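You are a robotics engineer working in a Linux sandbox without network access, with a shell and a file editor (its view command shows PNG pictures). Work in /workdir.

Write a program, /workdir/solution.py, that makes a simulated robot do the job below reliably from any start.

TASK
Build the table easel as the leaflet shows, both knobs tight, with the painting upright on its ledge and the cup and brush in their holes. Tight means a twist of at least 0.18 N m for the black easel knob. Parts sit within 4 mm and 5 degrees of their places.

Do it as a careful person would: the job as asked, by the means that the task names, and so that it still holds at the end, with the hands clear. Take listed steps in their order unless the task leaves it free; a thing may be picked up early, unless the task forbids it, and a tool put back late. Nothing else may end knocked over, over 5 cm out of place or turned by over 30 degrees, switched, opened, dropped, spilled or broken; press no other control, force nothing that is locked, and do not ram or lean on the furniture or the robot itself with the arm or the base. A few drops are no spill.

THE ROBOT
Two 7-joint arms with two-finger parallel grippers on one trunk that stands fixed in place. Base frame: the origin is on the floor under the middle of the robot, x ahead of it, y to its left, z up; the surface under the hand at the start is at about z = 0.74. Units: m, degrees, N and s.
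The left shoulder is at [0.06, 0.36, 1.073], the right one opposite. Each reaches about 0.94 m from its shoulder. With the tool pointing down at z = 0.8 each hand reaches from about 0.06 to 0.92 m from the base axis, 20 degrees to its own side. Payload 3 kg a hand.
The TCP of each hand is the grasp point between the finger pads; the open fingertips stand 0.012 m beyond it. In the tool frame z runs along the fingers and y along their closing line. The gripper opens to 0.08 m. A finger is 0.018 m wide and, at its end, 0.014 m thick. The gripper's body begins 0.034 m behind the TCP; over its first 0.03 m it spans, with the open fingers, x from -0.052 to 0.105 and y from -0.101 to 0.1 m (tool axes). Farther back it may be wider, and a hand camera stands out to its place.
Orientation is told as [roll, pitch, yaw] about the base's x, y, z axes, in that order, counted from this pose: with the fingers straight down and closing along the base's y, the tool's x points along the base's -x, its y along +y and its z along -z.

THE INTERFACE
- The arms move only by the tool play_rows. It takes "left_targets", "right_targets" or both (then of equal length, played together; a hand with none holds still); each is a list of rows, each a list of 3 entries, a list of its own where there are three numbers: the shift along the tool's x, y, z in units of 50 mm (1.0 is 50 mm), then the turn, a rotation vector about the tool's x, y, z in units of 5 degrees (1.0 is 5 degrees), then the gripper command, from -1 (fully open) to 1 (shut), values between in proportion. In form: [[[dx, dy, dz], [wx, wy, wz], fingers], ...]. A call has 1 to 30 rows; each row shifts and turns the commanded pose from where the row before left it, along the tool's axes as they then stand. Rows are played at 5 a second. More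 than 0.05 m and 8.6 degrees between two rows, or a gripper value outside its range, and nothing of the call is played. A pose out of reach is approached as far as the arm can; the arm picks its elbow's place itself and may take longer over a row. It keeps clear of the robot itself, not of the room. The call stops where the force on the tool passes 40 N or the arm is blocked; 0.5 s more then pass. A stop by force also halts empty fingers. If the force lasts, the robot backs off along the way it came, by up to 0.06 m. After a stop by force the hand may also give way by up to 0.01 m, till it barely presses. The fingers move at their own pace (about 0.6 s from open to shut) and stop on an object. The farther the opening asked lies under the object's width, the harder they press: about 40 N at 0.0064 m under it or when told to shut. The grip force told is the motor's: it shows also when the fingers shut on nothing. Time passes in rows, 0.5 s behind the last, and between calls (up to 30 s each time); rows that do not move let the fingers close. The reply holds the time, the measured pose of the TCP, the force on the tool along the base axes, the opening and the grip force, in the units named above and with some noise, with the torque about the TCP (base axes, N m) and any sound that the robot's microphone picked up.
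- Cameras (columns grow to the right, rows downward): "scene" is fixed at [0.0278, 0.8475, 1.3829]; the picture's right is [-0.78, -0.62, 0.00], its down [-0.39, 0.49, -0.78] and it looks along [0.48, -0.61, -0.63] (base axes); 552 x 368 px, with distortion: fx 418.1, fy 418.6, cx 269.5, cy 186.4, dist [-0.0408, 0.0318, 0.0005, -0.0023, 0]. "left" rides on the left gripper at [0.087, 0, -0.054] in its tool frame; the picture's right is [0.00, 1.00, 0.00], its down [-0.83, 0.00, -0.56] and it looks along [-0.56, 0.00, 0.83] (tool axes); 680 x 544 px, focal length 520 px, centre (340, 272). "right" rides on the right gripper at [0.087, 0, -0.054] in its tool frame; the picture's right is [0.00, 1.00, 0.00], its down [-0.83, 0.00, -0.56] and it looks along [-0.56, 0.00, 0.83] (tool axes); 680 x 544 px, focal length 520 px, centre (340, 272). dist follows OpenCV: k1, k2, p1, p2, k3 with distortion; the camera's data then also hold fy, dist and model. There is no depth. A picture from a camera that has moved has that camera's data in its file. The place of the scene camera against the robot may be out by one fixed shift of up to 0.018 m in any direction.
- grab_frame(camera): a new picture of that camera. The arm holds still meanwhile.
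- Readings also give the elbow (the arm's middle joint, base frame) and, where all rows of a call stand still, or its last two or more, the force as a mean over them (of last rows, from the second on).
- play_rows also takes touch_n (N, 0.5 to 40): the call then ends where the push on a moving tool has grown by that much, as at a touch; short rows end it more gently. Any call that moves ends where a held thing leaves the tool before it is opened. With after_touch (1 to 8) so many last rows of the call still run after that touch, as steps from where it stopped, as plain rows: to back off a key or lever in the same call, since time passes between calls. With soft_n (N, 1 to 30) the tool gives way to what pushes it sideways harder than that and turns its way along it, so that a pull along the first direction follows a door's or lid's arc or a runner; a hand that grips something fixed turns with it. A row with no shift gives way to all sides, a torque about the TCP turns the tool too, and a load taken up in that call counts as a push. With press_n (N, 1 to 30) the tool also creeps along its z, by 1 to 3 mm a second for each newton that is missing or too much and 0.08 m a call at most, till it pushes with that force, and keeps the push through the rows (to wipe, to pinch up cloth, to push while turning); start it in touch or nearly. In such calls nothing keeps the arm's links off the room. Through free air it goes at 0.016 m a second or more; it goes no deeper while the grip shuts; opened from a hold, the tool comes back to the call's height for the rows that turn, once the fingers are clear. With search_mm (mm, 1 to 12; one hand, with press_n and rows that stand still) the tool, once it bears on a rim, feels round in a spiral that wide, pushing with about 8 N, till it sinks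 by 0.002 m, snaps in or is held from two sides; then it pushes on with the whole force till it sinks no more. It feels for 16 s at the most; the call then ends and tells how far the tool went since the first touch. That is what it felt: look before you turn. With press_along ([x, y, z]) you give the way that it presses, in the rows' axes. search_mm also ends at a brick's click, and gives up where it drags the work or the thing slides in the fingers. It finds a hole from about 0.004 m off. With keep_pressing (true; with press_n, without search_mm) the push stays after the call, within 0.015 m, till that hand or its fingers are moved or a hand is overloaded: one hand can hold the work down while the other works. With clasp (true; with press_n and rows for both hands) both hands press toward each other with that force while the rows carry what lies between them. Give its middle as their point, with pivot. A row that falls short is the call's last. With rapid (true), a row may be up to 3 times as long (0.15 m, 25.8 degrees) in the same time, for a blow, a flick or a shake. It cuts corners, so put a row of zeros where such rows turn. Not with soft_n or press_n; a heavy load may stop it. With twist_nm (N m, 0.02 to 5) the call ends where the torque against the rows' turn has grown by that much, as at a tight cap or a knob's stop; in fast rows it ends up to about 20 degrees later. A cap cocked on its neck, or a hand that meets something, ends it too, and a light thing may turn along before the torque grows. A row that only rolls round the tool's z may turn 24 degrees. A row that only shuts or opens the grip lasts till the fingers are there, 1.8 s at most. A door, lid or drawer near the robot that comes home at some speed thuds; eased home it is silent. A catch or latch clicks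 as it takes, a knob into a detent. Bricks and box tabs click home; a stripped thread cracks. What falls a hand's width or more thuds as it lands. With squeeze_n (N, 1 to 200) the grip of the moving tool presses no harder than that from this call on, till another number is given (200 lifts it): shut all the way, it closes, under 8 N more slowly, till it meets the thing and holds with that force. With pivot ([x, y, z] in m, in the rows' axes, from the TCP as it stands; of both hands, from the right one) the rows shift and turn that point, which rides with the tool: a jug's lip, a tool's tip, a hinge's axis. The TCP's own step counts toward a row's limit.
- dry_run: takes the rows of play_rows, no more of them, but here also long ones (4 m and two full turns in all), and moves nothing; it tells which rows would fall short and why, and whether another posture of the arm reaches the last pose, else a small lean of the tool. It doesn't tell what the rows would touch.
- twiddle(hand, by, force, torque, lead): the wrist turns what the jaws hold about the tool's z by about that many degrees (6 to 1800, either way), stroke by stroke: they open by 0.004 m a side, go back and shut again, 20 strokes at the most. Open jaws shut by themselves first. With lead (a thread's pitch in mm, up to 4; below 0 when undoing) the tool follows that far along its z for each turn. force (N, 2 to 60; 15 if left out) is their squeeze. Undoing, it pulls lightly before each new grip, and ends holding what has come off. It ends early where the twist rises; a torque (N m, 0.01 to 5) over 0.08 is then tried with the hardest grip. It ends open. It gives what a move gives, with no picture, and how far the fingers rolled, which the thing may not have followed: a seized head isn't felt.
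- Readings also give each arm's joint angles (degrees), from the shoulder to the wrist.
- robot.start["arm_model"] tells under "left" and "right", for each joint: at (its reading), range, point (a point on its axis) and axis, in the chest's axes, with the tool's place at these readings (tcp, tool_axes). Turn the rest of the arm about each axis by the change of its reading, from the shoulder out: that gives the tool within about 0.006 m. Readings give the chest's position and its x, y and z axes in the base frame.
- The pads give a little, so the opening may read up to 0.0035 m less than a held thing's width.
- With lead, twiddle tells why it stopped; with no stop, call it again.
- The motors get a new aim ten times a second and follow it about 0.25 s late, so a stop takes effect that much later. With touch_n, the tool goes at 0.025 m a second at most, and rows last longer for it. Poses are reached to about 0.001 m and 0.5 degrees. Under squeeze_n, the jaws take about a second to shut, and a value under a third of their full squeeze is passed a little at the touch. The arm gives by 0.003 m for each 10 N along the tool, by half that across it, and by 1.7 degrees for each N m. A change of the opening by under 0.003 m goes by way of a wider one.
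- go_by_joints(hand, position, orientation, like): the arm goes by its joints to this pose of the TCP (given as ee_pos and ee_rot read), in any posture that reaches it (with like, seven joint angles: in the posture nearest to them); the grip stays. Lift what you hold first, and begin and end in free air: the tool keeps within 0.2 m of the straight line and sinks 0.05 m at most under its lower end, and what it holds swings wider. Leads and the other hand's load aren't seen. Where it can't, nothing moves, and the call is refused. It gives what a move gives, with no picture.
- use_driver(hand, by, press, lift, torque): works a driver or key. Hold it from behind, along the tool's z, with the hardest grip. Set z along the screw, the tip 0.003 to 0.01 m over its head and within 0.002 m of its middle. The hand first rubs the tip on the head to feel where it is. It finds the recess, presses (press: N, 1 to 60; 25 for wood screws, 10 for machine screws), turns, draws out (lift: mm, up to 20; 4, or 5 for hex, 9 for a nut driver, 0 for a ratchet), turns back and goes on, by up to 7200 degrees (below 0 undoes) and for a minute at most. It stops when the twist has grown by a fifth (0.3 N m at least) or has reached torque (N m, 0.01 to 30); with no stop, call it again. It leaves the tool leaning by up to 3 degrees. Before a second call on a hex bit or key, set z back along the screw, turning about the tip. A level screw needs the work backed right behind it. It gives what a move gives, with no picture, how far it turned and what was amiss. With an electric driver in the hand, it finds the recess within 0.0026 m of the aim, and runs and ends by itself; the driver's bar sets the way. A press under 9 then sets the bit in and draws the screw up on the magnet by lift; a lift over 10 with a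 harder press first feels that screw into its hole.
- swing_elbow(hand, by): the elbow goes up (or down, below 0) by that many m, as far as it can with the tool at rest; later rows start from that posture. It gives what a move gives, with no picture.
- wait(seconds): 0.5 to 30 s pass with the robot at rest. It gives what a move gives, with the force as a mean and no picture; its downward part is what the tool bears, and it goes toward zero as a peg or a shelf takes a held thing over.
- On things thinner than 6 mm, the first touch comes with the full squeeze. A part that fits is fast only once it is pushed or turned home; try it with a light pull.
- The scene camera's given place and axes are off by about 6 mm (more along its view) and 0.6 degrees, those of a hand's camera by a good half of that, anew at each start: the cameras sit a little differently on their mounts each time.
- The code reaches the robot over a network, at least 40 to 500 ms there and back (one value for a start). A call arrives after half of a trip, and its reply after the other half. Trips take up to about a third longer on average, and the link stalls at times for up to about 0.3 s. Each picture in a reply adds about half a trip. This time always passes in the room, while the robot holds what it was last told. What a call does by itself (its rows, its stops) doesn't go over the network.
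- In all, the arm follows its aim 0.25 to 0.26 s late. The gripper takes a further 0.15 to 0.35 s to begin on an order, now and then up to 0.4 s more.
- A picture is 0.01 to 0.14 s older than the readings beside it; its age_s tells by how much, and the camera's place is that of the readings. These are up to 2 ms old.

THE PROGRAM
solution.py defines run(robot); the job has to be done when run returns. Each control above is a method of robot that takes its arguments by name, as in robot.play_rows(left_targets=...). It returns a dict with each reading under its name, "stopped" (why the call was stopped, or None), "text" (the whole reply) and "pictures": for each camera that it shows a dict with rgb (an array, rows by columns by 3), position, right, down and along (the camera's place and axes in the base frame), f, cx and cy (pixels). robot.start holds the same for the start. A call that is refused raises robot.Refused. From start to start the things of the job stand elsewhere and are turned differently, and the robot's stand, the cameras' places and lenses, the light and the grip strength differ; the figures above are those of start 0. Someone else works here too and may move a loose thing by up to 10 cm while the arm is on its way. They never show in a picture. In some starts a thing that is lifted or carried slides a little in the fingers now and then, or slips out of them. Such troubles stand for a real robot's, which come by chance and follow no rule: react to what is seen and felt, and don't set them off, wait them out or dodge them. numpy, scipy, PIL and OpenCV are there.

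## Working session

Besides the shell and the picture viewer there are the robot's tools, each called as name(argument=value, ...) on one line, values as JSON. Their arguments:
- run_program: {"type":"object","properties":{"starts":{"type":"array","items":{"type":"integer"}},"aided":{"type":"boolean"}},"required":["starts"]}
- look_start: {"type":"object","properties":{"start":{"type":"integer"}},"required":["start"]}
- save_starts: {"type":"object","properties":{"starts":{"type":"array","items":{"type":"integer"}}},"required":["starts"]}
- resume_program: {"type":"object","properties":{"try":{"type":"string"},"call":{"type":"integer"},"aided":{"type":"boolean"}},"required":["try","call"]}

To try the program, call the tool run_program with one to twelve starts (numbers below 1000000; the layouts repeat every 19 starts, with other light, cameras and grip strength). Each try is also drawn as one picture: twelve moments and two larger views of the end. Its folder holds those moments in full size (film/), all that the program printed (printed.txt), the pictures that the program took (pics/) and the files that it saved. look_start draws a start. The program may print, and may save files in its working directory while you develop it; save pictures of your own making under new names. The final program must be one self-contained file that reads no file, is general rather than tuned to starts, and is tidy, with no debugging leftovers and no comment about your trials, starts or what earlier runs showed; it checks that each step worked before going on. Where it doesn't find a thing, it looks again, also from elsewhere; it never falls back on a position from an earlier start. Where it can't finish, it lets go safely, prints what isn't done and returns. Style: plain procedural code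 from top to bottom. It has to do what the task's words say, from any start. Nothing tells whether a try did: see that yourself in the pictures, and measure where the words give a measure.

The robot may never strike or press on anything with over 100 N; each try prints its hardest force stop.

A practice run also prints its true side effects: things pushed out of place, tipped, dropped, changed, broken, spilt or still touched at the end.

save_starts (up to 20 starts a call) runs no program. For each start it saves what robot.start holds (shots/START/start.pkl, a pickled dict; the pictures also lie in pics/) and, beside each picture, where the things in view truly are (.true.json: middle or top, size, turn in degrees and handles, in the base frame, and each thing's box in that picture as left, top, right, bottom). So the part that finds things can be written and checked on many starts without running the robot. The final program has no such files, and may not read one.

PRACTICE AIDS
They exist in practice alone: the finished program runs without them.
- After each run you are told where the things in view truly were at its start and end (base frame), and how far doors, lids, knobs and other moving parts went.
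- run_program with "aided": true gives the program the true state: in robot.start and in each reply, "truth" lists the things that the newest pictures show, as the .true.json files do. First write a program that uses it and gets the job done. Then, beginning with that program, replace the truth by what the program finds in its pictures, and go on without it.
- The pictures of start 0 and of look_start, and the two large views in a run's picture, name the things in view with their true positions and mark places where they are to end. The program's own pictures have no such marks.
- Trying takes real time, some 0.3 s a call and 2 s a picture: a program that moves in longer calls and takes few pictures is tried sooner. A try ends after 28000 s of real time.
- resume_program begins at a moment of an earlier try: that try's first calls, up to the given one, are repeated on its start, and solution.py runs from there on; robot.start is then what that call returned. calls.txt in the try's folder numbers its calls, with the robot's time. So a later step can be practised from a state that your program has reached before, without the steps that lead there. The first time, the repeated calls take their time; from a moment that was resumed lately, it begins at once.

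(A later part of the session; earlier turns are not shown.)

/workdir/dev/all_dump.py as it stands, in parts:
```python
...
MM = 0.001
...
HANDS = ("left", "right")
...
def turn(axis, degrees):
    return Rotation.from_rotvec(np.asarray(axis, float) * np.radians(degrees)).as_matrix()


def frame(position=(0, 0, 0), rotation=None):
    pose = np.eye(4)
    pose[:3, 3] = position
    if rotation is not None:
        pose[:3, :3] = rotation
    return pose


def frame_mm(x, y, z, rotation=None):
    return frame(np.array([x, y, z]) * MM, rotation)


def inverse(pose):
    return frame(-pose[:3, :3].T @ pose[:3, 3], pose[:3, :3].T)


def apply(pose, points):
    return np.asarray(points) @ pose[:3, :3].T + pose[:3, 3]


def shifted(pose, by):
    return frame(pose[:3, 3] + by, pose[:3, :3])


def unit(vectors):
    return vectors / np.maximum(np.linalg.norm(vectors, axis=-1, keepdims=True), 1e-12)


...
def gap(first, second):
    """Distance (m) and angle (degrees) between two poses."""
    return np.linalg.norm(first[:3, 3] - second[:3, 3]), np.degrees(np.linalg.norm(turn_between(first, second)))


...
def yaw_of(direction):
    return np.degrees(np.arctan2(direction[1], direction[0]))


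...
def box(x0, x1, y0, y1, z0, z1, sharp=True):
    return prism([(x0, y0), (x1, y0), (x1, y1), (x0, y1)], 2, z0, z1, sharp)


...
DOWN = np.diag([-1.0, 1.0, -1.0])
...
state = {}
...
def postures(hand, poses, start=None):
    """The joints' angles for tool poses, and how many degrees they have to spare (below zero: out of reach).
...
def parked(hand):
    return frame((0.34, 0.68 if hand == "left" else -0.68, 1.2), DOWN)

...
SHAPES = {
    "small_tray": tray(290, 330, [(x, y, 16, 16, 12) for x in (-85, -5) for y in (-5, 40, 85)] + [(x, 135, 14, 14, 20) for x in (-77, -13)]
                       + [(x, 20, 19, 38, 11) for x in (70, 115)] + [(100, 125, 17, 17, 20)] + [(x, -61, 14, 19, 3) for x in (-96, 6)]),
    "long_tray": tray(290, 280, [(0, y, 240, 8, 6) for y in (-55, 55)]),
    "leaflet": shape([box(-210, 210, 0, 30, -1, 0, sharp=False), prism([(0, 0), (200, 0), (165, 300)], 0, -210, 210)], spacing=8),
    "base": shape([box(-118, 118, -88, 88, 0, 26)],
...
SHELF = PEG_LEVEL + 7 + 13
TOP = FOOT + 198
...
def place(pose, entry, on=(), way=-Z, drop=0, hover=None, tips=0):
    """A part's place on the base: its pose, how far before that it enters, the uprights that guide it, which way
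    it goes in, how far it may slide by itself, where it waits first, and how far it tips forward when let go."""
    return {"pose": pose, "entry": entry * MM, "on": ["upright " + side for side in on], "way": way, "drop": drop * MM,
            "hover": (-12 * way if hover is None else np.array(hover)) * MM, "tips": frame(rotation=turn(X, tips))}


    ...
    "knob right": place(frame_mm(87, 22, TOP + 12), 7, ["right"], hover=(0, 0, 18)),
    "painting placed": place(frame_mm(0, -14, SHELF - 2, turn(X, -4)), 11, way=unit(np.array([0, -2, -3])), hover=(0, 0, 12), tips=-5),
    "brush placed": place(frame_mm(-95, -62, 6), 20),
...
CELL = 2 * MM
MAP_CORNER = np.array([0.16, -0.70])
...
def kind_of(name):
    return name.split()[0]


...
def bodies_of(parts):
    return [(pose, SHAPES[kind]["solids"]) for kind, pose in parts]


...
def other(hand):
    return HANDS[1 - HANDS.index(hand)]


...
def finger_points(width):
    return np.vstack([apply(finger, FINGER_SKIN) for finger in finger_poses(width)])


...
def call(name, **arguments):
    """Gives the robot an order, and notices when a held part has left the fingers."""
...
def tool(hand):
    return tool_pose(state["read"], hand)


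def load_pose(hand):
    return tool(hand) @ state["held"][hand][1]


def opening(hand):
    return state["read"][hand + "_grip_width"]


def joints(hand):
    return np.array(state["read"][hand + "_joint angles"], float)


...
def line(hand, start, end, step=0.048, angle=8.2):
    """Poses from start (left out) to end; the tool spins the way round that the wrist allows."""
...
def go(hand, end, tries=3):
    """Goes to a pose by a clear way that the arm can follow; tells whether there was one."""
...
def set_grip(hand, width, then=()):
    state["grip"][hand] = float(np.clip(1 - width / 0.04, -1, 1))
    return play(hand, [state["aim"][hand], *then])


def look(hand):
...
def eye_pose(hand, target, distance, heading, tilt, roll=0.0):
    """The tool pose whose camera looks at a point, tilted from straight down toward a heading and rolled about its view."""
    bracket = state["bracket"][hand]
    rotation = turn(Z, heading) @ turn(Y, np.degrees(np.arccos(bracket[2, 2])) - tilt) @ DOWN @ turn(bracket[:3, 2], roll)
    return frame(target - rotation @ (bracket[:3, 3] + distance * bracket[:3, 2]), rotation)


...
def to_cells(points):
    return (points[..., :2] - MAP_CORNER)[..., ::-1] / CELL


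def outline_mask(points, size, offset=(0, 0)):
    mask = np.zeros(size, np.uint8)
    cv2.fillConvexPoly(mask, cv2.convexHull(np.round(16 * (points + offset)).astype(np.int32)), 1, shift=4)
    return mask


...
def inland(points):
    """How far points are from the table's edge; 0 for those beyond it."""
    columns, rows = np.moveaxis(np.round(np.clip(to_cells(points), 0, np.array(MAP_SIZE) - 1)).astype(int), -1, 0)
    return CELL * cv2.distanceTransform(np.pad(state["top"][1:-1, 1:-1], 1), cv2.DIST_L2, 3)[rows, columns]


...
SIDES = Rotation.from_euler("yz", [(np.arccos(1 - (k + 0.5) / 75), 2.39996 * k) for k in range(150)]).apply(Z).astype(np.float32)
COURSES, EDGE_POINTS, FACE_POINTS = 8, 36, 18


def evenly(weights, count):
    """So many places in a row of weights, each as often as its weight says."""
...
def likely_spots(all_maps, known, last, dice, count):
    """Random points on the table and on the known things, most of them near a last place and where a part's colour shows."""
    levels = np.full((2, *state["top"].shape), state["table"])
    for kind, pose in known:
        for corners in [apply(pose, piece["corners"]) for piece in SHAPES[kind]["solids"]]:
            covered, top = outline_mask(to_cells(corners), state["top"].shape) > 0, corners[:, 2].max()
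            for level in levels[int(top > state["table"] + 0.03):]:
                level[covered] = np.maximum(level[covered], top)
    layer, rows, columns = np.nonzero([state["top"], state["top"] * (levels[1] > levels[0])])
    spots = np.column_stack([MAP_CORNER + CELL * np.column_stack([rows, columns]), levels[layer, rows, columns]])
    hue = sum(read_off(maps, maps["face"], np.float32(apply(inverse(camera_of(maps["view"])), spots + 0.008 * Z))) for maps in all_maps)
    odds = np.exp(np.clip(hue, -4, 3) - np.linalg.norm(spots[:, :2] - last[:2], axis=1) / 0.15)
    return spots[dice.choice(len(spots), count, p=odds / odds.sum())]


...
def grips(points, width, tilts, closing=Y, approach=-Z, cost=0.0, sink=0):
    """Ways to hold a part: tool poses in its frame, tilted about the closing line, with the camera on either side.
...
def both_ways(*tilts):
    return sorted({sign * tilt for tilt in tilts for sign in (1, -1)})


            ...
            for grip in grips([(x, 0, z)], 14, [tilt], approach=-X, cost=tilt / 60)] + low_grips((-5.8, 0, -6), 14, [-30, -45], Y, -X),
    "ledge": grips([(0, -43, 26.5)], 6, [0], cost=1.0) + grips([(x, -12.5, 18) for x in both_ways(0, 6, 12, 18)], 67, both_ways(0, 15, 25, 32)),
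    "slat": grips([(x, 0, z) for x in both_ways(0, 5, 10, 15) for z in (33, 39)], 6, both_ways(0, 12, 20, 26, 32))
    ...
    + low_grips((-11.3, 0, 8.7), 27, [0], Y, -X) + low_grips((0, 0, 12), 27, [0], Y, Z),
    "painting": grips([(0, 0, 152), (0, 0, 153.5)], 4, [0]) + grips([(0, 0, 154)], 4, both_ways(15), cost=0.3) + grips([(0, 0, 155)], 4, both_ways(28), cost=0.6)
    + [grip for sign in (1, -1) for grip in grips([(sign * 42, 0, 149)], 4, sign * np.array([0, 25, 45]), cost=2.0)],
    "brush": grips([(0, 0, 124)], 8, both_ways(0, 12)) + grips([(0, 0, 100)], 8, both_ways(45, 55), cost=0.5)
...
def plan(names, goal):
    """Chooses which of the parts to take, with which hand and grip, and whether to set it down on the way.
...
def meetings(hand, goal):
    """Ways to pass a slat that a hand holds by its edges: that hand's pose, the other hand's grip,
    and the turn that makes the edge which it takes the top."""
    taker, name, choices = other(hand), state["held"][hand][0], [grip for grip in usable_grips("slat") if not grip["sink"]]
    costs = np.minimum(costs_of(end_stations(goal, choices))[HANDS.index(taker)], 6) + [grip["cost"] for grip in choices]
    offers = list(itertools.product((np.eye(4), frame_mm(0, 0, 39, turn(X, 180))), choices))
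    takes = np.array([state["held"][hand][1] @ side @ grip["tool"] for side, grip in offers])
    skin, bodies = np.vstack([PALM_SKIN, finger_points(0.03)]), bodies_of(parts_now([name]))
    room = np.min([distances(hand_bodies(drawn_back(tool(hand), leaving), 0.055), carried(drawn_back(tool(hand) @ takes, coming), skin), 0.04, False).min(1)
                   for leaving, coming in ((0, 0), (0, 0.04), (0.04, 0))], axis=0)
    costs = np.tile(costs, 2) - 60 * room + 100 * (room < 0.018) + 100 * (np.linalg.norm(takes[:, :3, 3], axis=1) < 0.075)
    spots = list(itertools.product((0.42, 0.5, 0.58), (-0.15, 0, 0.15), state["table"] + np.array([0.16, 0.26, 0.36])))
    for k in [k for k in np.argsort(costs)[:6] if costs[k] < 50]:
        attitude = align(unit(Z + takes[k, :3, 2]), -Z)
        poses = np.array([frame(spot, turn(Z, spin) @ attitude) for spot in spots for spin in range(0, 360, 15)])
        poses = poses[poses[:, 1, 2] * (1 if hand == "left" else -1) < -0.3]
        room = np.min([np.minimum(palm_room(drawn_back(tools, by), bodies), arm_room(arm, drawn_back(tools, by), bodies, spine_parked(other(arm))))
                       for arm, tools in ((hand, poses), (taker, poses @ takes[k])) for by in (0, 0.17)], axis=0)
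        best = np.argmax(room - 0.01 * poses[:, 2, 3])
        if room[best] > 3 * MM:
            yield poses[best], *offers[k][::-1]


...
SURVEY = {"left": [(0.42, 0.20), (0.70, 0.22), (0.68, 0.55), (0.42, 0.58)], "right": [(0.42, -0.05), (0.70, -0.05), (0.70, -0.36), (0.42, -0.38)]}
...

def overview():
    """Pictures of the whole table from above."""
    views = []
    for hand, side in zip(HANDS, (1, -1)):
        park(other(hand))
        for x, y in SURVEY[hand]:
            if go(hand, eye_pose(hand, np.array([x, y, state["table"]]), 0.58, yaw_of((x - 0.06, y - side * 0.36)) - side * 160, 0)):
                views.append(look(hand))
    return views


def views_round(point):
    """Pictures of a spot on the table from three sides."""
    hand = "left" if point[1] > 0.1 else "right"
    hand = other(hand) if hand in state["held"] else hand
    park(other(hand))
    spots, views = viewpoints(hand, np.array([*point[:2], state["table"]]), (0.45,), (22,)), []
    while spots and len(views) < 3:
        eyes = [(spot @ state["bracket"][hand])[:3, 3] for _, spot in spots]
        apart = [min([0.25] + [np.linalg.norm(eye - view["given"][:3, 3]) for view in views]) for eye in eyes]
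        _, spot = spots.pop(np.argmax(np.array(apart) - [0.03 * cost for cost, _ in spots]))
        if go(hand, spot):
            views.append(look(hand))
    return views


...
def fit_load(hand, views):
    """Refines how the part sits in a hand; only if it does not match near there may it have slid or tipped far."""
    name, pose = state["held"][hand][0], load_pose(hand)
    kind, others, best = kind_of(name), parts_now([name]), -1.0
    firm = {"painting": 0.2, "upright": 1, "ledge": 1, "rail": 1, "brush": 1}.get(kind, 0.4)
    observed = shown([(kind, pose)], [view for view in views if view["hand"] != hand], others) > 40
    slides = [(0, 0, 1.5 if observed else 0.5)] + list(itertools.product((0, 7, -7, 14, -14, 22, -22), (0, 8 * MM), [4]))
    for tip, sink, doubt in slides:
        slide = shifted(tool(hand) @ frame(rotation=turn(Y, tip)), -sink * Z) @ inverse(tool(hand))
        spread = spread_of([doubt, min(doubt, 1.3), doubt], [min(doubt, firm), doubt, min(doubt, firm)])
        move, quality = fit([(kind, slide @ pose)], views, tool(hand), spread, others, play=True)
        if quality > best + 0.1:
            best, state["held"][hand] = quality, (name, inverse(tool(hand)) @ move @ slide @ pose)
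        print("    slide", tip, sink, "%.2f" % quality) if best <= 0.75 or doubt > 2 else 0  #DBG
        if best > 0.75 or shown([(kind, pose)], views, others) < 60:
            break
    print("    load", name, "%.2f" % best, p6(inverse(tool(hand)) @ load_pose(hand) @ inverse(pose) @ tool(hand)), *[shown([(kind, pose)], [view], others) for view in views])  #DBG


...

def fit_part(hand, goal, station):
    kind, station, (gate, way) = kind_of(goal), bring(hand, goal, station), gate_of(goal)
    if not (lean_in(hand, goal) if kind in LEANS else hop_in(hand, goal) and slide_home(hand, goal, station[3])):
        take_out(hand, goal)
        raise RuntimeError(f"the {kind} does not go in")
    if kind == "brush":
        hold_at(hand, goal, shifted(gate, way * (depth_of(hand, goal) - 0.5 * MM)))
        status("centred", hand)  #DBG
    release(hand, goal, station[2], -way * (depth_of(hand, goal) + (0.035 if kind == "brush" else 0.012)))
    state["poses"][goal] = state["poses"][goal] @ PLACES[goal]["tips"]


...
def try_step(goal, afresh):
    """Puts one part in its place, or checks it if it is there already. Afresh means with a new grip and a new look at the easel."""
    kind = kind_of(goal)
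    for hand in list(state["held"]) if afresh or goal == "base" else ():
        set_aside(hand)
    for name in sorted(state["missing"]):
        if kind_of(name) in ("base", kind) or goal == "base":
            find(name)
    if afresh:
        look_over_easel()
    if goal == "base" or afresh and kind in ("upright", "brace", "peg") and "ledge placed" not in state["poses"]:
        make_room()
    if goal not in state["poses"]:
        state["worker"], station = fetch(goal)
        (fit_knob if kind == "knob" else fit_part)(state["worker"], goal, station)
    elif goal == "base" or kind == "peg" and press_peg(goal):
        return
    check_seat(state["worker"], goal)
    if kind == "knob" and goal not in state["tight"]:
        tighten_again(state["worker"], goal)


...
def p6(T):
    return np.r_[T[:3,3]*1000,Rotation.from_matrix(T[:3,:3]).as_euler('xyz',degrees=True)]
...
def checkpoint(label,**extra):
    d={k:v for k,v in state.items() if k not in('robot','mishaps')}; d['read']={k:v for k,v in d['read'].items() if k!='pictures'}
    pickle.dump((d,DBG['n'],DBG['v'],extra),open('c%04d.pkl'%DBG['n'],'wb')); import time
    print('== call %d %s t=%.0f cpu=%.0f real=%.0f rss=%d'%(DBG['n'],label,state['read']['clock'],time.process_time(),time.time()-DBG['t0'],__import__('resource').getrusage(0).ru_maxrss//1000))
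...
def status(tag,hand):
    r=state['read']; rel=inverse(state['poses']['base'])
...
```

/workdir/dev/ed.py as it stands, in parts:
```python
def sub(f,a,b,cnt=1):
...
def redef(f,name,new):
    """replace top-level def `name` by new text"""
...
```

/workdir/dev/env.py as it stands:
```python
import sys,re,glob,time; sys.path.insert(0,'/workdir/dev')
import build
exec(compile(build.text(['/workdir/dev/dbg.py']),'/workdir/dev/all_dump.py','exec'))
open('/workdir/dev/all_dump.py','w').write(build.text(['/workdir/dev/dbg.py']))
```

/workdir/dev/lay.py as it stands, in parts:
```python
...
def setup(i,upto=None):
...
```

```bash
cd /workdir/runs; grep -c detour 04[45]*/dev.txt | tr '\n' ' '; echo; grep -h -E "^[a-z].*: " 045*/dev.txt | sed 's/^[^:]*: //' | sort | uniq -c | sort -rn; cd ../dev; export OMP_NUM_THREADS=1 OPENBLAS_NUM_THREADS=1; cat > t_a.py <<'E'
from lay import *
for i in range(19):
    P=setup(i); r,c=np.nonzero(state['top']); 
    print(i,'x %.2f %.2f y %.2f %.2f'%(*(MAP_CORNER[0]+CELL*np.array([r.min(),r.max()])),*(MAP_CORNER[1]+CELL*np.array([c.min(),c.max()]))),[inland(parked(h)[:3,3]).round(2) for h in HANDS],'base',p6(P['base'])[[0,1,5]],'ledge',p6(P['ledge'])[[0,1,5]],'paint',p6(P['painting'])[[0,1,5]])
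E
python3 t_a.py
```

```text
044_start19/dev.txt:0 044_start22/dev.txt:0 044_start23/dev.txt:0 044_start24/dev.txt:0 044_start25/dev.txt:0 044_start28/dev.txt:0 044_start29/dev.txt:0 044_start30/dev.txt:1 044_start31/dev.txt:1 044_start33/dev.txt:0 044_start34/dev.txt:0 044_start37/dev.txt:0 045_start38/dev.txt:0 045_start39/dev.txt:4 045_start40/dev.txt:1 045_start41/dev.txt:0 045_start42/dev.txt:0 045_start43/dev.txt:0 045_start44/dev.txt:0 045_start45/dev.txt:0 045_start46/dev.txt:0 045_start47/dev.txt:0 045_start48/dev.txt:2 045_start49/dev.txt:1 
      6 there is no clear way for the left hand
      6 no grip suits the slat
      5 the slat is not where it was
      5 the peg does not go in
      4 the upright does not go in
      4 the rail does not go in
      4 the base is not where it was
      4 no grip suits the painting
      3 the ledge slipped out of the fingers
      3 the knob is not where it was
      3 no grip suits the knob
      2 the upright slipped out of the fingers
      2 the slat slipped out of the fingers
      2 no brace is to be found
      1 the right hand was stopped on its way
      1 the peg slipped out of the fingers
      1 the painting is not where it was
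      1 the left hand was stopped on its way
      1 the knob slipped out of the fingers
      1 the brush does not sit in its place
      1 the brace slipped out of the fingers
      1 the brace is not where it was
      1 no knob is to be found
0 x 0.33 1.02 y -0.35 0.84 [np.float32(0.01), np.float32(0.0)] base [592.15 234.16 -89.08] ledge [ 607.81  489.46 -177.77] paint [670.73 -14.33 -89.73]
1 x 0.43 1.02 y -0.41 0.79 [np.float32(0.0), np.float32(0.0)] base [559.85 177.42   0.64] ledge [615.79 463.67 177.88] paint [770.85 -65.78 -90.01]
2 x 0.22 1.02 y -0.45 0.74 [np.float32(0.06), np.float32(0.0)] base [452.61 136.22  -5.39] ledge [ 425.62  410.86 -179.97] paint [ 570.38 -114.57  -89.83]
3 x 0.27 1.02 y -0.36 0.84 [np.float32(0.06), np.float32(0.0)] base [547.04 237.5  -84.35] ledge [420.33 741.83 164.16] paint [621.99 -13.06 -87.62]
4 x 0.38 1.02 y -0.45 0.74 [np.float32(0.0), np.float32(0.0)] base [580.57 141.68 -91.65] ledge [539.09 386.37  36.34] paint [ 720.36 -113.26  -89.71]
5 x 0.32 1.02 y -0.46 0.74 [np.float32(0.02), np.float32(0.0)] base [533.59 144.32  24.65] ledge [ 543.72  415.55 -175.31] paint [ 670.77 -115.08  -89.97]
6 x 0.28 1.02 y -0.46 0.74 [np.float32(0.06), np.float32(0.0)] base [496.27 130.47 -87.37] ledge [ 455.05  402.66 -172.85] paint [ 621.37 -115.32  -89.95]
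7 x 0.38 1.02 y -0.46 0.74 [np.float32(0.0), np.float32(0.0)] base [655.75 130.91 -84.46] ledge [580.96 436.87   7.67] paint [ 720.1  -113.52  -89.85]
8 x 0.33 1.02 y -0.36 0.84 [np.float32(0.01), np.float32(0.0)] base [489.33 206.78   5.18] ledge [445.32 499.7  168.14] paint [670.16 -15.97 -89.93]
9 x 0.33 1.02 y -0.46 0.74 [np.float32(0.01), np.float32(0.0)] base [592.64 148.33 -94.12] ledge [387.81 132.19 -96.34] paint [ 670.91 -115.27  -89.76]
10 x 0.27 1.02 y -0.56 0.64 [np.float32(0.0), np.float32(0.0)] base [388.6   31.37 -85.44] ledge [ 511.07  314.58 -168.64] paint [ 618.91 -214.6   -90.07]
11 x 0.27 1.02 y -0.50 0.69 [np.float32(0.01), np.float32(0.0)] base [491.06  94.95 -89.92] ledge [ 477.92  361.1  -176.9 ] paint [ 629.3  -172.98  -89.84]
12 x 0.28 1.02 y -0.40 0.79 [np.float32(0.06), np.float32(0.0)] base [538.29 189.7  -96.82] ledge [468.52 436.56  34.48] paint [620.02 -64.11 -89.78]
13 x 0.37 1.02 y -0.41 0.79 [np.float32(0.0), np.float32(0.0)] base [638.17 197.54 172.84] ledge [ 575.74  452.29 -179.32] paint [719.09 -65.48 -90.09]
14 x 0.38 1.02 y -0.46 0.74 [np.float32(0.0), np.float32(0.0)] base [630.69 162.45   2.16] ledge [ 620.4   413.55 -173.74] paint [ 720.58 -115.58  -89.92]
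15 x 0.37 1.02 y -0.46 0.74 [np.float32(0.0), np.float32(0.0)] base [ 641.63  140.58 -104.11] ledge [534.31 429.38 -13.27] paint [ 719.82 -114.05  -89.65]
16 x 0.28 1.02 y -0.41 0.79 [np.float32(0.06), np.float32(0.0)] base [535.62 179.04   1.84] ledge [ 496.8   455.47 -166.8 ] paint [620.51 -58.91 -85.05]
17 x 0.33 1.02 y -0.46 0.74 [np.float32(0.02), np.float32(0.0)] base [531.3 145.5 -18.4] ledge [503.25 412.63 177.74] paint [ 670.11 -115.47  -89.97]
18 x 0.37 1.02 y -0.36 0.84 [np.float32(0.0), np.float32(0.0)] base [630.9  247.29 161.8 ] ledge [541.9  528.05  -6.73] paint [720.91 -15.95 -89.98]
```

```bash
cd /workdir; cp -r src src_c15; cat dev/ed.py; cat src/30_fit.py | sed -n 1,215p
```

```text
def sub(f,a,b,cnt=1):
    f='/workdir/src/'+[x for x in __import__('os').listdir('/workdir/src') if x.startswith(f)][0] if len(f)==2 else f
    s=open(f).read(); assert a in s,(f,a); open(f,'w').write(s.replace(a,b) if cnt==0 else s.replace(a,b,cnt))
def redef(f,name,new):
    """replace top-level def `name` by new text"""
    import re
    f='/workdir/src/'+[x for x in __import__('os').listdir('/workdir/src') if x.startswith(f)][0]
    s=open(f).read(); a=s.index('\ndef %s('%name)+1
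    m=re.search(r'\n\n\n|\n*\Z',s[a:]); b=a+m.start()
    open(f,'w').write(s[:a]+new.strip('\n')+s[b:] if new.strip() else s[:a]+s[b:].lstrip('\n'))

# ---------------------------------------------------------------- fitting a model to pictures

LIGHT_STEPS = 15


def given_pose(picture):
    axes = np.column_stack([picture["right"], picture["down"], picture["along"]])
    return frame(picture["position"], Rotation.from_matrix(axes).as_matrix())


def blank_view(hand, pose, width, mate):
    """The view of a hand's camera at a tool pose; mate is the other arm's bodies."""
    picture = state["lens"][hand]
    return {"hand": hand, "given": pose @ state["bracket"][hand], "tool": pose, "f": picture["f"],
            "centre": np.array([picture["cx"], picture["cy"]]) - 0.5, "size": np.shape(picture["rgb"])[1::-1], "opening": width,
            "screens": [(pose @ finger, FINGER, 1.5 * MM) for finger in finger_poses(width)] + [(*body, 3 * MM) for body in mate]}


def tool_pose(reply, hand):
    angles = Rotation.from_euler("xyz", reply[hand + "_ee_rot"], degrees=True).as_matrix()
    return frame(reply[hand + "_ee_pos"], angles @ DOWN)


def camera_of(view):
    return view["given"] @ state["mount"][view["hand"]]


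def project(view, points):
    local = apply(inverse(camera_of(view)), points)
    return local[..., :2] / np.maximum(local[..., 2:], 1e-4) * view["f"] + view["centre"], local


def in_picture(view, pixels, local, border=3):
    return (local[..., 2] > 0.02) & (pixels > border).all(-1) & (pixels + border < view["size"]).all(-1)


def first_hits(eye, points, bodies):
    """The share of the way from the eye to each point at which a (pose, pieces, growth) body is met; 1 if none is."""
    first = np.ones(len(points))
    for pose, pieces, growth in bodies:
        back = inverse(pose)
        start = apply(back, eye)
        rays = apply(back, points) - start
        length = np.linalg.norm(rays, axis=1)
        for piece in pieces:
            offset = piece["middle"] - start
            near = np.nonzero(offset @ offset - (rays @ offset / length) ** 2 < (piece["radius"] + abs(growth)) ** 2)[0]
            if len(near):
                normals = piece["planes"][:, :3]
                rate = rays[near] @ normals.T
                cross = (growth - normals @ start - piece["planes"][:, 3]) / np.where(rate == 0, 1e-12, rate)
                enter = np.maximum(np.where(rate < 0, cross, 0).max(1), 0)
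                first[near] = np.minimum(first[near], np.where(enter < np.where(rate >= 0, cross, 1).min(1), enter, 1))
    return first


def edges_from(eye, parts):
    """Edge points and tangents (base frame) of (kind, pose) parts, with the outlines that their round sides show to an eye."""
    points, tangents = [], []
    for kind, pose in parts:
        model = SHAPES[kind]
        points.append(apply(pose, model["points"]))
        tangents.append(model["tangents"] @ pose[:3, :3].T)
        if len(model["flanks"]):
            local = apply(inverse(pose), eye)
            facing = unit(local * (1, 1, 0))
            axis, radius = model["flanks"][:, :3], model["flanks"][:, 3:]
            sine = np.minimum(radius / max(np.hypot(*local[:2]), 1e-6), 1)
            for side in (-1, 1):
                spoke = sine * facing + side * np.sqrt(1 - sine ** 2) * np.cross(Z, facing)
                points.append(apply(pose, axis + radius * spoke)[sine[:, 0] < 0.9])
                tangents.append(np.tile(pose[:3, 2], (len(points[-1]), 1)))
    return np.vstack(points), np.vstack(tangents)


def screens_of(parts, growth=-0.15 * MM):
    return [(pose, SHAPES[kind]["solids"], growth) for kind, pose in parts]


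def visible_edges(view, parts, others):
    """The edge points and tangents of some parts that a view shows."""
    eye = camera_of(view)[:3, 3]
    points, tangents = edges_from(eye, parts)
    keep = in_picture(view, *project(view, points)) & (np.abs((unit(points - eye) * tangents).sum(1)) < 0.985)
    points, tangents = points[keep], tangents[keep]
    keep = first_hits(eye, points, screens_of([*parts, *others]) + view["screens"]) == 1
    return points[keep], tangents[keep]


def edge_courses(view, points, tangents):
    """For edge points: pixel, direction in the picture, pixels moved across the edge per metre, and weight."""
    pixels, local = project(view, points)
    ahead = project(view, points + tangents * 0.5 * MM)[0] - pixels
    across = unit(ahead)[:, ::-1] * (1, -1)
    gain = np.column_stack([across, -(across * local[:, :2]).sum(1) / local[:, 2]]) * (view["f"] / local[:, 2:])
    return pixels, unit(ahead), gain @ camera_of(view)[:3, :3].T, np.minimum(1, np.linalg.norm(ahead, axis=1))


def light_of(rgb):
    """A picture's light, on the scale on which blur spreads an edge evenly to both sides."""
    return (LIGHT_STEPS * cv2.GaussianBlur((rgb + np.float32(10)) ** 1.5, (0, 0), 0.7)).astype(np.uint16)


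def contrast_of(slope):
    grey = slope.mean(-1, keepdims=True)
    return np.sqrt(grey[..., 0] ** 2 + 3 * ((slope - grey) ** 2).sum(-1))


def steepness(tones):
    return contrast_of(tones[:, 2:] - tones[:, :-2])


def edge_profiles(view, pixels, along, reach):
    """The light across each edge point at half-pixel steps."""
    across = along[:, ::-1] * (1, -1)
    steps = np.arange(-2 * reach - 1, 2 * reach + 2) / 2
    light = 0
    for offset in (-1.5, 0, 1.5):
        grid = (pixels[:, None] + steps[:, None] * across[:, None] + offset * along[:, None]).astype(np.float32)
        light = light + cv2.remap(view["light"], grid, None, cv2.INTER_LINEAR, borderMode=cv2.BORDER_REPLICATE) / np.float32(3 * LIGHT_STEPS)
    return light


def edge_peaks(light):
    """Sub-pixel places and strengths of the steps in each profile."""
    slope, contrast = steepness(light), steepness(np.cbrt(light))[:, 1:-1]
    left, middle, right = slope[:, :-2], slope[:, 1:-1], slope[:, 2:]
    is_peak = (middle >= left) & (middle > right) & (contrast > 0.07)
    fine = 0.5 * (left - right) / np.minimum(left - 2 * middle + right, -1e-6)
    places = (np.arange(middle.shape[1]) - (middle.shape[1] - 1) / 2 + np.clip(fine, -1, 1)) / 2
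    return places, np.where(is_peak, contrast ** 2 / (contrast ** 2 + 0.25 ** 2), 0)


def twist_rates(points, gain, pivot):
    local, gain = apply(inverse(pivot), points), gain @ pivot[:3, :3]
    return np.hstack([gain, np.cross(local, gain)])


def best_start(contrast, rates, weight, spread):
    """Searches the whole prior for the move that puts the edge points on the most contrast."""
    rng = np.random.default_rng(0)
    pick = rng.permutation(len(rates))[:350]
    score = (contrast[pick] / (contrast[pick] + 0.4) * weight[pick, None]).astype(np.float32)
    rates, middle = rates[pick], (contrast.shape[1] - 1) / 2
    steps = np.vstack([np.zeros(6), rng.normal(size=(2500, 6)) * spread])
    for blur in (4.0, 2.5, 1.5, 1.0, 0.7):
        soft = cv2.GaussianBlur(score, (0, 0), sigmaX=blur, sigmaY=0.01)
        soft[:, [0, -1]] = 0
        index = np.clip(steps @ rates.T * 2 + middle + 0.5, 0, 2 * middle).astype(int)
        value = soft[np.arange(len(pick)), index].sum(1) / weight[pick].sum() - 0.004 * ((steps / spread) ** 2).sum(1)
        best = steps[np.argsort(-value)[:40]]
        scatter = np.linalg.inv(rates.T @ rates / len(pick) / (0.35 * blur) ** 2 + np.diag(4 / spread ** 2))
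        steps = np.vstack([best, np.repeat(best, 25, 0) + rng.normal(size=(1000, 6)) @ np.linalg.cholesky(scatter).T])
    return best[0]


def spread_of(shift_mm, turn_degrees):
    return np.r_[np.ones(3) * shift_mm * MM, np.radians(np.ones(3) * turn_degrees)]


def fit(parts, views, pivot, spread, others=(), calibrate=False, search=True, play=False):
    """Moves rigidly joined (kind, pose) parts until their edges lie on those in the views.

    spread is how far they may be off, along and about the pivot's axes. With calibrate the cameras' mounts are fitted too.
    With play each view may be a little off by itself, most of all in depth: rounded edges make a thing look small.
    Returns the move (base frame) and the share of edge points that match.
    """
    step, views = np.zeros(6), [dict(view) for view in views]
    hands = [hand for hand in HANDS if calibrate and any(view["hand"] == hand for view in views)]
    middle = np.mean([apply(pose, SHAPES[kind]["middle"]) for kind, pose in parts], axis=0)
    rays = [middle - camera_of(view)[:3, 3] for view in views if play]
    sights, slips = [frame(middle, align(Z, unit(ray))) for ray in rays], np.zeros((len(rays), 6))
    prior = np.concatenate([spread] + [spread_of(4, 0.5)] * len(hands) + [spread_of([0.6, 0.6, 20 * np.linalg.norm(ray)], 0.2) for ray in rays])
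    stages = [None] * search + [8.0, 5.0, 3.0] * calibrate + [4.0] * play + [2.0, 1.2, 0.8]
    for scale in stages:
        move = pivot @ small_move(step) @ inverse(pivot)
        placed = [(kind, move @ pose) for kind, pose in parts]
        reach = 36 if scale is None else int(2.5 * scale + 3)
        light, rates, weight = [], [], []
        for index, view in enumerate(views):
            points, tangents = visible_edges(view, placed, others)
            if len(points):
                pixels, along, gain, share = edge_courses(view, points, tangents)
                mounts = [-twist_rates(points, gain, camera_of(view)) * (hand == view["hand"]) for hand in hands]
                light.append(edge_profiles(view, pixels, along, reach))
                plays = [twist_rates(points, gain, sight) * (k == index) for k, sight in enumerate(sights)]
                rates.append(np.hstack([twist_rates(points, gain, shifted(pivot, pivot[:3, :3] @ step[:3]))] + mounts + plays))
                weight.append(share)
        if sum(map(len, weight)) < 12:
            return np.eye(4), 0.0
        light, rates, weight = np.vstack(light), np.vstack(rates), np.concatenate(weight)
        if scale is None:
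            step = best_start(steepness(np.cbrt(light)), rates[:, :6], weight, spread)
            continue
        places, strength = edge_peaks(light)
        mounts = [np.r_[state["mount"][hand][:3, 3], turn_between(np.eye(4), state["mount"][hand])] for hand in hands]
        so_far, change = np.concatenate([step, *mounts, *slips]), np.zeros(len(prior))
        for _ in range(8):
            miss = places - (rates @ change)[:, None]
            match = strength * np.exp(-0.5 * (miss / scale) ** 2)
            chosen = np.arange(len(miss)), match.argmax(1)
            trust = match[chosen] * weight / max(1.0, 0.5 * scale) ** 2 * min(1.0, 300 / weight.sum()) ** 0.5
            normal = rates.T @ (rates * trust[:, None]) + np.diag(prior ** -2)
            change = np.linalg.solve(normal, rates.T @ (trust * places[chosen]) - so_far / prior ** 2)
        step = np.r_[step[:3] + change[:3], (Rotation.from_rotvec(change[3:6]) * Rotation.from_rotvec(step[3:])).as_rotvec()]
        for hand, extra in zip(hands, change[6:].reshape(-1, 6)):
            state["mount"][hand] = state["mount"][hand] @ small_move(extra)
        for view, sight, slip, extra in zip(views, sights, slips, change[6:].reshape(-1, 6)):
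            view["given"] = sight @ small_move(-extra) @ inverse(sight) @ view["given"]
            slip += extra
    return pivot @ small_move(step) @ inverse(pivot), (weight * (match[chosen] > 0.2)).sum() / weight.sum()
```

```bash
cd /workdir; cat src/32_colour.py; cat dev/t_plan.py; grep -n "parked\|\"home\"" src/*.py | cut -c1-170
```

```text
# ---------------------------------------------------------------- colours and maps

# Red over green, blue over green and lightness (logarithms), each counted from the table's colour, and their spreads.
COLOURS = {
    "table": ((0, 0, -0.1), (0.035, 0.035, 0.45)),
    "grey": ((0.11, 0.12, -0.28), (0.045, 0.04, 0.22)),
    "black": ((0.13, 0.10, -0.95), (0.07, 0.06, 0.3)),
    "pale": ((0.33, -0.26, 0.0), (0.09, 0.09, 0.35)),
    "dark": ((0.42, -0.08, -0.62), (0.09, 0.08, 0.3)),
    "red": ((1.05, 0.0, -0.45), (0.25, 0.12, 0.35)),
    "teal": ((-0.6, 0.1, -0.65), (0.3, 0.1, 0.5)),
    "purple": ((0.6, 0.8, -0.6), (0.25, 0.27, 0.35)),
    "white": ((0.12, 0.07, 0.35), (0.05, 0.06, 0.18)),
    "paint": ((0.2, -0.85, -0.15), (0.4, 0.28, 0.35)),
}
CELL = 2 * MM
MAP_CORNER = np.array([0.16, -0.70])
MAP_SIZE = (820, 430)


def colour_shares(view):
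    """For each colour, how surely each pixel has it (0 to 255)."""
    if "shares" not in view:
        logs = np.log(cv2.GaussianBlur(view["rgb"].astype(np.float32), (0, 0), 0.8) + 5)
        tints = np.dstack([logs[..., 0] - logs[..., 1], logs[..., 2] - logs[..., 1], logs.mean(-1)])
        sample = tints[::6, ::6].reshape(-1, 3)
        sample = sample[(sample[:, 2] > 3.9) & (sample[:, 1] - sample[:, 0] > -0.3)]
        greenness = -sample[:, :2].sum(1)
        table = np.median(sample[greenness > np.percentile(greenness, 90)], axis=0)
        for _ in range(4):
            table = np.median(sample[np.linalg.norm(sample[:, :2] - table[:2], axis=1) < 0.06], axis=0)
        tints -= table
        odds = {name: np.exp(-0.5 * (((tints - np.float32(mean)) / np.float32(spread)) ** 2).sum(-1)) for name, (mean, spread) in COLOURS.items()}
        total = sum(odds.values()) + 2e-4
        shares = {name: value / total for name, value in odds.items()}
        dimmer = cv2.morphologyEx(cv2.GaussianBlur(tints[..., 2], (0, 0), 1.5), cv2.MORPH_BLACKHAT, np.ones((61, 61), np.uint8))
        shares["dim"] = (shares["grey"] + shares["black"]) * np.clip(dimmer / 0.45, 0, 1)
        view["shares"] = {name: (255 * share).astype(np.uint8) for name, share in shares.items()}
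    return view["shares"]


def open_pixels(view):
    """Which pixels are not covered by the hand's own fingers."""
    free = np.ones(view["rgb"].shape[:2], np.uint8)
    for pose, pieces, _ in view["screens"][:2]:
        outline = cv2.convexHull(project(view, apply(pose, np.vstack([piece["corners"] for piece in pieces])))[0].astype(np.int32))
        cv2.fillConvexPoly(free, outline, 0)
        cv2.polylines(free, [outline], True, 0, 60)
    return free


def colour_map(views, colours, height):
    """A plan of one level: the share of the views that see one of the colours there (rows: x, columns: y)."""
    total, count = np.zeros((2, *MAP_SIZE[::-1]), np.float32)
    for view in views:
        _, local = project(view, np.array([(*MAP_CORNER + CELL * np.array(step), height) for step in ((0, 1), (1, 0), (0, 0))]))
        lens = np.array([[view["f"], 0, view["centre"][0]], [0, view["f"], view["centre"][1]], [0, 0, 1]])
        warp = lens @ (local - np.array([[1], [1], [0]]) * local[2]).T
        ahead = warp[2, 0] * np.arange(MAP_SIZE[0]) + warp[2, 1] * np.arange(MAP_SIZE[1])[:, None] + warp[2, 2] > 0
        flat = lambda layer: cv2.warpPerspective(layer, warp, MAP_SIZE, flags=cv2.INTER_LINEAR | cv2.WARP_INVERSE_MAP) * ahead
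        free = open_pixels(view)
        total += flat(sum(colour_shares(view)[name] for name in colours) * free)
        count += flat(255 * free)
    return total / np.maximum(count, 128)
from lay import *
def tl(P): return np.degrees(np.arccos(np.clip(-P[2,2],-1,1)))
def aside(n):
    c,name,hand,grip,s,e,spot=plan_aside([n])
    if np.isfinite(c): print('  aside',n,hand,'%.1f'%c,p6(P[n])[:2],'->',p6(spot)[:3]); P[n]=spot
    else: print('  aside FAIL',n)
for i in map(int,sys.argv[1:]):
    P=setup(i); t=time.time()
    print('start',i,p6(P['base'])[[0,1,5]].round())
    for _ in range(3):
        push=best_push()
        if push is None: break
        for n in push[3]: aside(n)
        P['base']=shifted(P['base'],push[2]); print('  push',push[0],push[2]*1000,'%.1f'%awkwardness(P['base']),'%.0f s'%(time.time()-t))
    for n in ['ledge','rail']+small_things():
        if crowded(n): aside(n)
    steps=list(PLACES); steps[:2]=sorted(steps[:2], key=lambda goal: -(state["poses"]["base"] @ PLACES[goal]["pose"])[:2, 3] @ (1, 0.5))
    for goal in steps:
        k=kind_of(goal); out=''; first=0; worst=0
        for leg in range(3):
            names=[n for n in P if kind_of(n)==k and n not in PLACES]
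            c,name,hand,grip,s,e,spot=plan(names,goal)
            if not np.isfinite(c): out+=' FAIL ends '+str({h:round(min(r[0] for r in DBG['ends'][h]),1) for h in HANDS})+str([{h:round(min(r[0] for r in st[h]),1) for h in HANDS} for st in DBG['starts'].values()]).replace('np.float64',''); name=names[0]; break
            first=c if leg==0 else first; worst=max(worst,s[0],e[0])
            g=grip['tool']; out+=' | %.1f %s %s@%s w%.0f pick %.1f/t%.0f put %.1f/t%.0f%s'%(c,hand[0],name[-1],(g[:3,3]*1000).round().astype(int),grip['width']*1000,s[0],tl(s[1]),e[0],tl(e[1]),' drop%.0f'%(e[3]*1000) if e[3] else '')
            if spot is None: break
            P[name]=spot; out+=' STAND'*int(k=='upright' and spot[2,2]>0.9)
        del P[name]; P[goal]=P['base']@PLACES[goal]['pose']
        print('  %-9s'%goal[:9],out.replace('np.float64','')) if (len(sys.argv)<3 or 'FAIL' in out or 'STAND' in out or first>6.5 or worst>3.4 or (k=='rail' and first>1)) else 0
    print('  %.0f s'%(time.time()-t))
src/15_hand.py:86:def parked(hand):
src/35_room.py:33:def spine_parked(hand):
src/35_room.py:34:    return spine_points(hand, state["home"][hand][None])[0][0]
src/40_motion.py:175:    spot = parked(hand)
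src/40_motion.py:179:    if np.abs(joints(hand) - state["home"][hand]).max() > 15:
src/40_motion.py:180:        call("go_by_joints", hand=hand, position=spot[:3, 3].tolist(), orientation=[0.0, 0.0, 0.0], like=state["home"][hand].tolist())
src/40_motion.py:255:    state["home"] = {hand: postures(hand, parked(hand)[None])[0][0] for hand in HANDS}
src/60_plan.py:138:        total = costs + room_cost(arm_room(hand, np.vstack(tools), bodies, spine_parked(other(hand))).reshape(-1, 3).min(1))
src/60_plan.py:363:        room = np.min([np.minimum(palm_room(drawn_back(tools, by), bodies), arm_room(arm, drawn_back(tools, by), bodies, spine_parked(other(arm))))
src/60_plan.py:398:    arm_cost = lambda hand, poses: room_cost(arm_room(hand, poses, bodies, spine_parked(other(hand))))
src/60_plan.py:473:                               arm_room(hand, poses, bodies + riders, spine_parked(other(hand)))])
src/80_work.py:324:    status("home", hand)  #DBG
src/80_work.py:429:    above = above[arm_room(hand, np.array(above), bodies_of(parts_now()), spine_parked(other(hand)), 0.1).argmax()]
src/90_run.py:119:        if gap(parked(hand), state["aim"][hand])[0] > 0.01 and not go(hand, parked(hand)):
```

```bash
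cd /workdir/dev; export OMP_NUM_THREADS=1 OPENBLAS_NUM_THREADS=1; cat > e1.py <<'E'
from ed import *
redef('40','park','''
def waiting_place(hand):
    """Where a hand is out of the way; with a load that is over the table, well in from its edges."""
    if hand not in state["held"]:
        return parked(hand)
    name, grip = state["held"][hand]
    height = state["table"] + 0.18 + apply(grip, SHAPES[kind_of(name)]["corners"])[:, 2].max()
    spots = np.array([(x, y, height) for x in np.arange(0.36, 0.7, 0.02) for y in np.arange(-0.5, 0.7, 0.02)])
    return frame(spots[(np.linalg.norm(spots - parked(hand)[:3, 3], axis=1) - 3 * np.minimum(inland(spots), 0.16)).argmin()], DOWN)


def park(hand):
    """Takes a hand out of the other's way, and its arm back to the posture that the plans count on."""
    spot = waiting_place(hand)
    if gap(spot, state["aim"][hand])[0] > 0.01 and not go(hand, spot, 17):
        checkpoint("no way", hand=hand, end=spot)  #DBG
        raise RuntimeError(f"there is no clear way back for the {hand} hand")
    posture = postures(hand, spot[None])[0][0]
    if np.abs(joints(hand) - posture).max() > 15:
        call("go_by_joints", hand=hand, position=spot[:3, 3].tolist(), orientation=[0.0, 0.0, 0.0], like=posture.tolist())
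        state["aim"][hand] = spot
''')
sub('90','''if gap(parked(hand), state["aim"][hand])[0] > 0.01 and not go(hand, parked(hand)):''','''if gap(waiting_place(hand), state["aim"][hand])[0] > 0.01 and not go(hand, waiting_place(hand)):''')
redef('70','overview','''
def free_hand(liked):
    return other(liked) if liked in state["held"] else liked


def overview():
    """Pictures of the whole table from above."""
    views = []
    for half, spots in SURVEY.items():
        hand = free_hand(half)
        side = 1 if hand == "left" else -1
        park(other(hand))
        for x, y in spots:
            if go(hand, eye_pose(hand, np.array([x, y, state["table"]]), 0.58, yaw_of((x - 0.06, y - side * 0.36)) - side * 160, 0)):
                views.append(look(hand))
    return views
''')
sub('70','''    hand = "left" if point[1] > 0.1 else "right"
    hand = other(hand) if hand in state["held"] else hand
''','''    hand = free_hand("left" if point[1] > 0.1 else "right")
''')
# a part may lie across both uprights
sub('55','''    for kind, pose in known:
        for corners in [apply(pose, piece["corners"]) for piece in SHAPES[kind]["solids"]]:
            covered, top = outline_mask(to_cells(corners), state["top"].shape) > 0, corners[:, 2].max()
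            for level in levels[int(top > state["table"] + 0.03):]:
                level[covered] = np.maximum(level[covered], top)
''','''    bridges = [(state["poses"]["base"], [BRIDGE])] * all("upright " + side in state["poses"] for side in HANDS)
    for pose, pieces in bodies_of(known) + bridges:
        for corners in [apply(pose, piece["corners"]) for piece in pieces]:
            covered, top = outline_mask(to_cells(corners), state["top"].shape) > 0, corners[:, 2].max()
            for level in levels[int(top > state["table"] + 0.03):]:
                level[covered] = np.maximum(level[covered], top)
''')
sub('55','''COURSES, EDGE_POINTS, FACE_POINTS = 8, 36, 18
''','''COURSES, EDGE_POINTS, FACE_POINTS = 8, 36, 18
# A long part may come to lie across the tops of both uprights.
BRIDGE = box(-60, 60, -25, 55, 0, TOP)
''')
sub('60','''        best = np.argmax(room - 0.01 * poses[:, 2, 3])''','''        best = np.argmax(room - 0.01 * poses[:, 2, 3] + 0.03 * np.minimum(inland(poses[:, :3, 3]), 0.14))''')
sub('60','(0.42, 0.5, 0.58), (-0.15','(0.42, 0.5, 0.58, 0.64), (-0.15')
sub('60','grips([(0, -43, 26.5)], 6','grips([(0, -43, 25.8)], 6')
# painting
sub('20','''place(frame_mm(0, -14, SHELF - 2, turn(X, -4)), 11, way=unit(np.array([0, -2, -3])), hover=(0, 0, 12), tips=-5)''','''place(frame_mm(0, -14, SHELF - 2, turn(X, 3)), 11, way=unit(np.array([0, -2, -3])), hover=(0, 0, 12), tips=-12)''')
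sub('60','''grips([(0, 0, 152), (0, 0, 153.5)], 4, [0]) + grips([(0, 0, 154)], 4, both_ways(15), cost=0.3) + grips([(0, 0, 155)], 4, both_ways(28), cost=0.6)
    + [grip for sign in (1, -1) for grip in grips([(sign * 42, 0, 149)], 4, sign * np.array([0, 25, 45]), cost=2.0)],''','''[grip for z in (134, 142, 152) for grip in grips([(0, 0, z)], 4, both_ways(0, 15, 28), cost=(z - 134) / 12)]
    + [grip for sign in (1, -1) for grip in grips([(sign * 42, 0, 145)], 4, sign * np.array([0, 25, 45]), cost=2.5)],''')
sub('80','''def fit_part(hand, goal, station):''','''def lean_back(hand):
    """Loosens the grip on the standing painting, slides the fingers up to its top edge and tips it toward the rail."""
    name, pose, base = state["held"][hand][0], load_pose(hand), state["poses"]["base"]
    rise = apply(pose, 0.141 * Z)[2] - apply(tool(hand), finger_points(0))[:, 2].min()
    raised = shifted(state["aim"][hand], max(rise, 0) * Z)
    tipped = pose @ frame(rotation=turn(X, -8)) @ inverse(pose) @ raised
    set_grip(hand, opening(hand) + 4.5 * MM, line(hand, state["aim"][hand], raised, 0.004) + line(hand, raised, tipped, 0.003))
    state["held"][hand] = name, inverse(tool(hand)) @ pose
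    status("leaned", hand)  #DBG


def fit_part(hand, goal, station):''')
sub('80','''name, pose, base = state["held"][hand][0], load_pose(hand), state["poses"]["base"]
    rise''','''name, pose = state["held"][hand][0], load_pose(hand)
    rise''')
sub('80','''        status("centred", hand)  #DBG
''','''        status("centred", hand)  #DBG
    if kind == "painting":
        lean_back(hand)
''')
sub('90','''    for hand in list(state["held"]) if afresh or goal == "base" else ():''','''    for hand in list(state["held"]) if afresh and kind != "painting" or goal == "base" else ():''')
E
python3 e1.py; cat > t_a.py <<'E'
from lay import *
for i in range(19):
    P=setup(i,'painting placed')
    c,name,hand,grip,s,e,spot=plan(['painting'],'painting placed')
    print(i,'%.1f'%c,hand,p6(grip['tool']).round(),'%.1f %.1f w%.0f'%(s[0],e[0],e[2]*1000),spot is not None,end=' ')
    state['held'][hand]=('painting',inverse(grip['tool'])); print(p6(waiting_place(hand))[:3],postures(hand,waiting_place(hand)[None])[1].round(),end=' ')
    state['held']={other(hand):('painting',inverse(grip['tool']))}; hand=other(hand); print(p6(waiting_place(hand))[:3],postures(hand,waiting_place(hand)[None])[1].round())
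E
python3 t_a.py
```

```text
0 0.0 left [  0.   0. 134. 180.   0. 180.] 0.0 0.0 w16 False [ 500.  660. 1054.] [47.] [ 500. -180. 1054.] [36.]
1 0.3 right [  0.   0. 134. 180.   0.   0.] 0.3 0.0 w16 False [ 600. -240. 1054.] [51.] [ 600.  620. 1054.] [58.]
2 0.0 right [  0.   0. 134. 180.   0.   0.] 0.0 0.0 w16 False [ 400. -280. 1054.] [15.] [ 400.  560. 1054.] [22.]
3 0.0 left [  0.   0. 134. 180.   0. 180.] 0.0 0.0 w16 False [ 440.  660. 1054.] [38.] [ 440. -180. 1054.] [27.]
4 0.0 right [  0.   0. 134. 180.   0.   0.] 0.0 0.0 w16 False [ 540. -280. 1054.] [38.] [ 540.  560. 1054.] [45.]
5 0.0 right [  0.   0. 134. 180.   0.   0.] 0.0 0.0 w16 False [ 500. -300. 1054.] [31.] [ 500.  560. 1054.] [38.]
6 0.0 right [  0.   0. 134. 180.   0.   0.] 0.0 0.0 w16 False [ 440. -300. 1054.] [21.] [ 440.  560. 1054.] [28.]
7 0.1 right [  0.   0. 134. 180.   0.   0.] 0.0 0.1 w16 False [ 540. -300. 1054.] [38.] [ 540.  560. 1054.] [45.]
8 0.0 left [  0.   0. 134. 180.   0. 180.] 0.0 0.0 w16 False [ 500.  660. 1054.] [47.] [ 500. -200. 1054.] [35.]
9 0.0 right [  0.   0. 134. 180.   0.   0.] 0.0 0.0 w16 False [ 500. -300. 1054.] [31.] [ 500.  560. 1054.] [38.]
10 0.0 right [  0.   0. 134. 180.   0.   0.] 0.0 0.0 w16 False [ 440. -380. 1054.] [20.] [ 440.  460. 1054.] [22.]
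11 0.0 right [  0.   0. 134. 180.   0.   0.] 0.0 0.0 w16 False [ 440. -340. 1054.] [20.] [ 440.  520. 1054.] [25.]
12 0.0 left [  0.   0. 134. 180.   0. 180.] 0.0 0.0 w16 False [ 440.  620. 1054.] [33.] [ 440. -240. 1054.] [23.]
13 0.3 left [  0.   0. 134. 180.  15. 180.] 0.1 0.2 w16 False [ 540.    620.   1063.02] [51.] [ 540.   -240.   1063.02] [41.]
14 0.3 right [  0.   0. 134. 180. -15.   0.] 0.1 0.2 w16 False [ 540.   -280.   1063.02] [39.] [ 540.    560.   1063.02] [45.]
15 0.2 right [  0.   0. 134. 180.   0.   0.] 0.0 0.2 w16 False [ 540. -280. 1054.] [38.] [ 540.  560. 1054.] [45.]
16 0.0 left [  0.   0. 134. 180.   0. 180.] 0.0 0.0 w16 False [ 440.  620. 1054.] [34.] [ 440. -240. 1054.] [23.]
17 0.0 right [  0.   0. 134. 180.   0.   0.] 0.0 0.0 w16 False [ 500. -280. 1054.] [31.] [ 500.  580. 1054.] [39.]
18 0.6 left [  0.   0. 134. 180.   0. 180.] 0.0 0.6 w16 False [ 540.  660. 1054.] [54.] [ 540. -180. 1054.] [43.]
```

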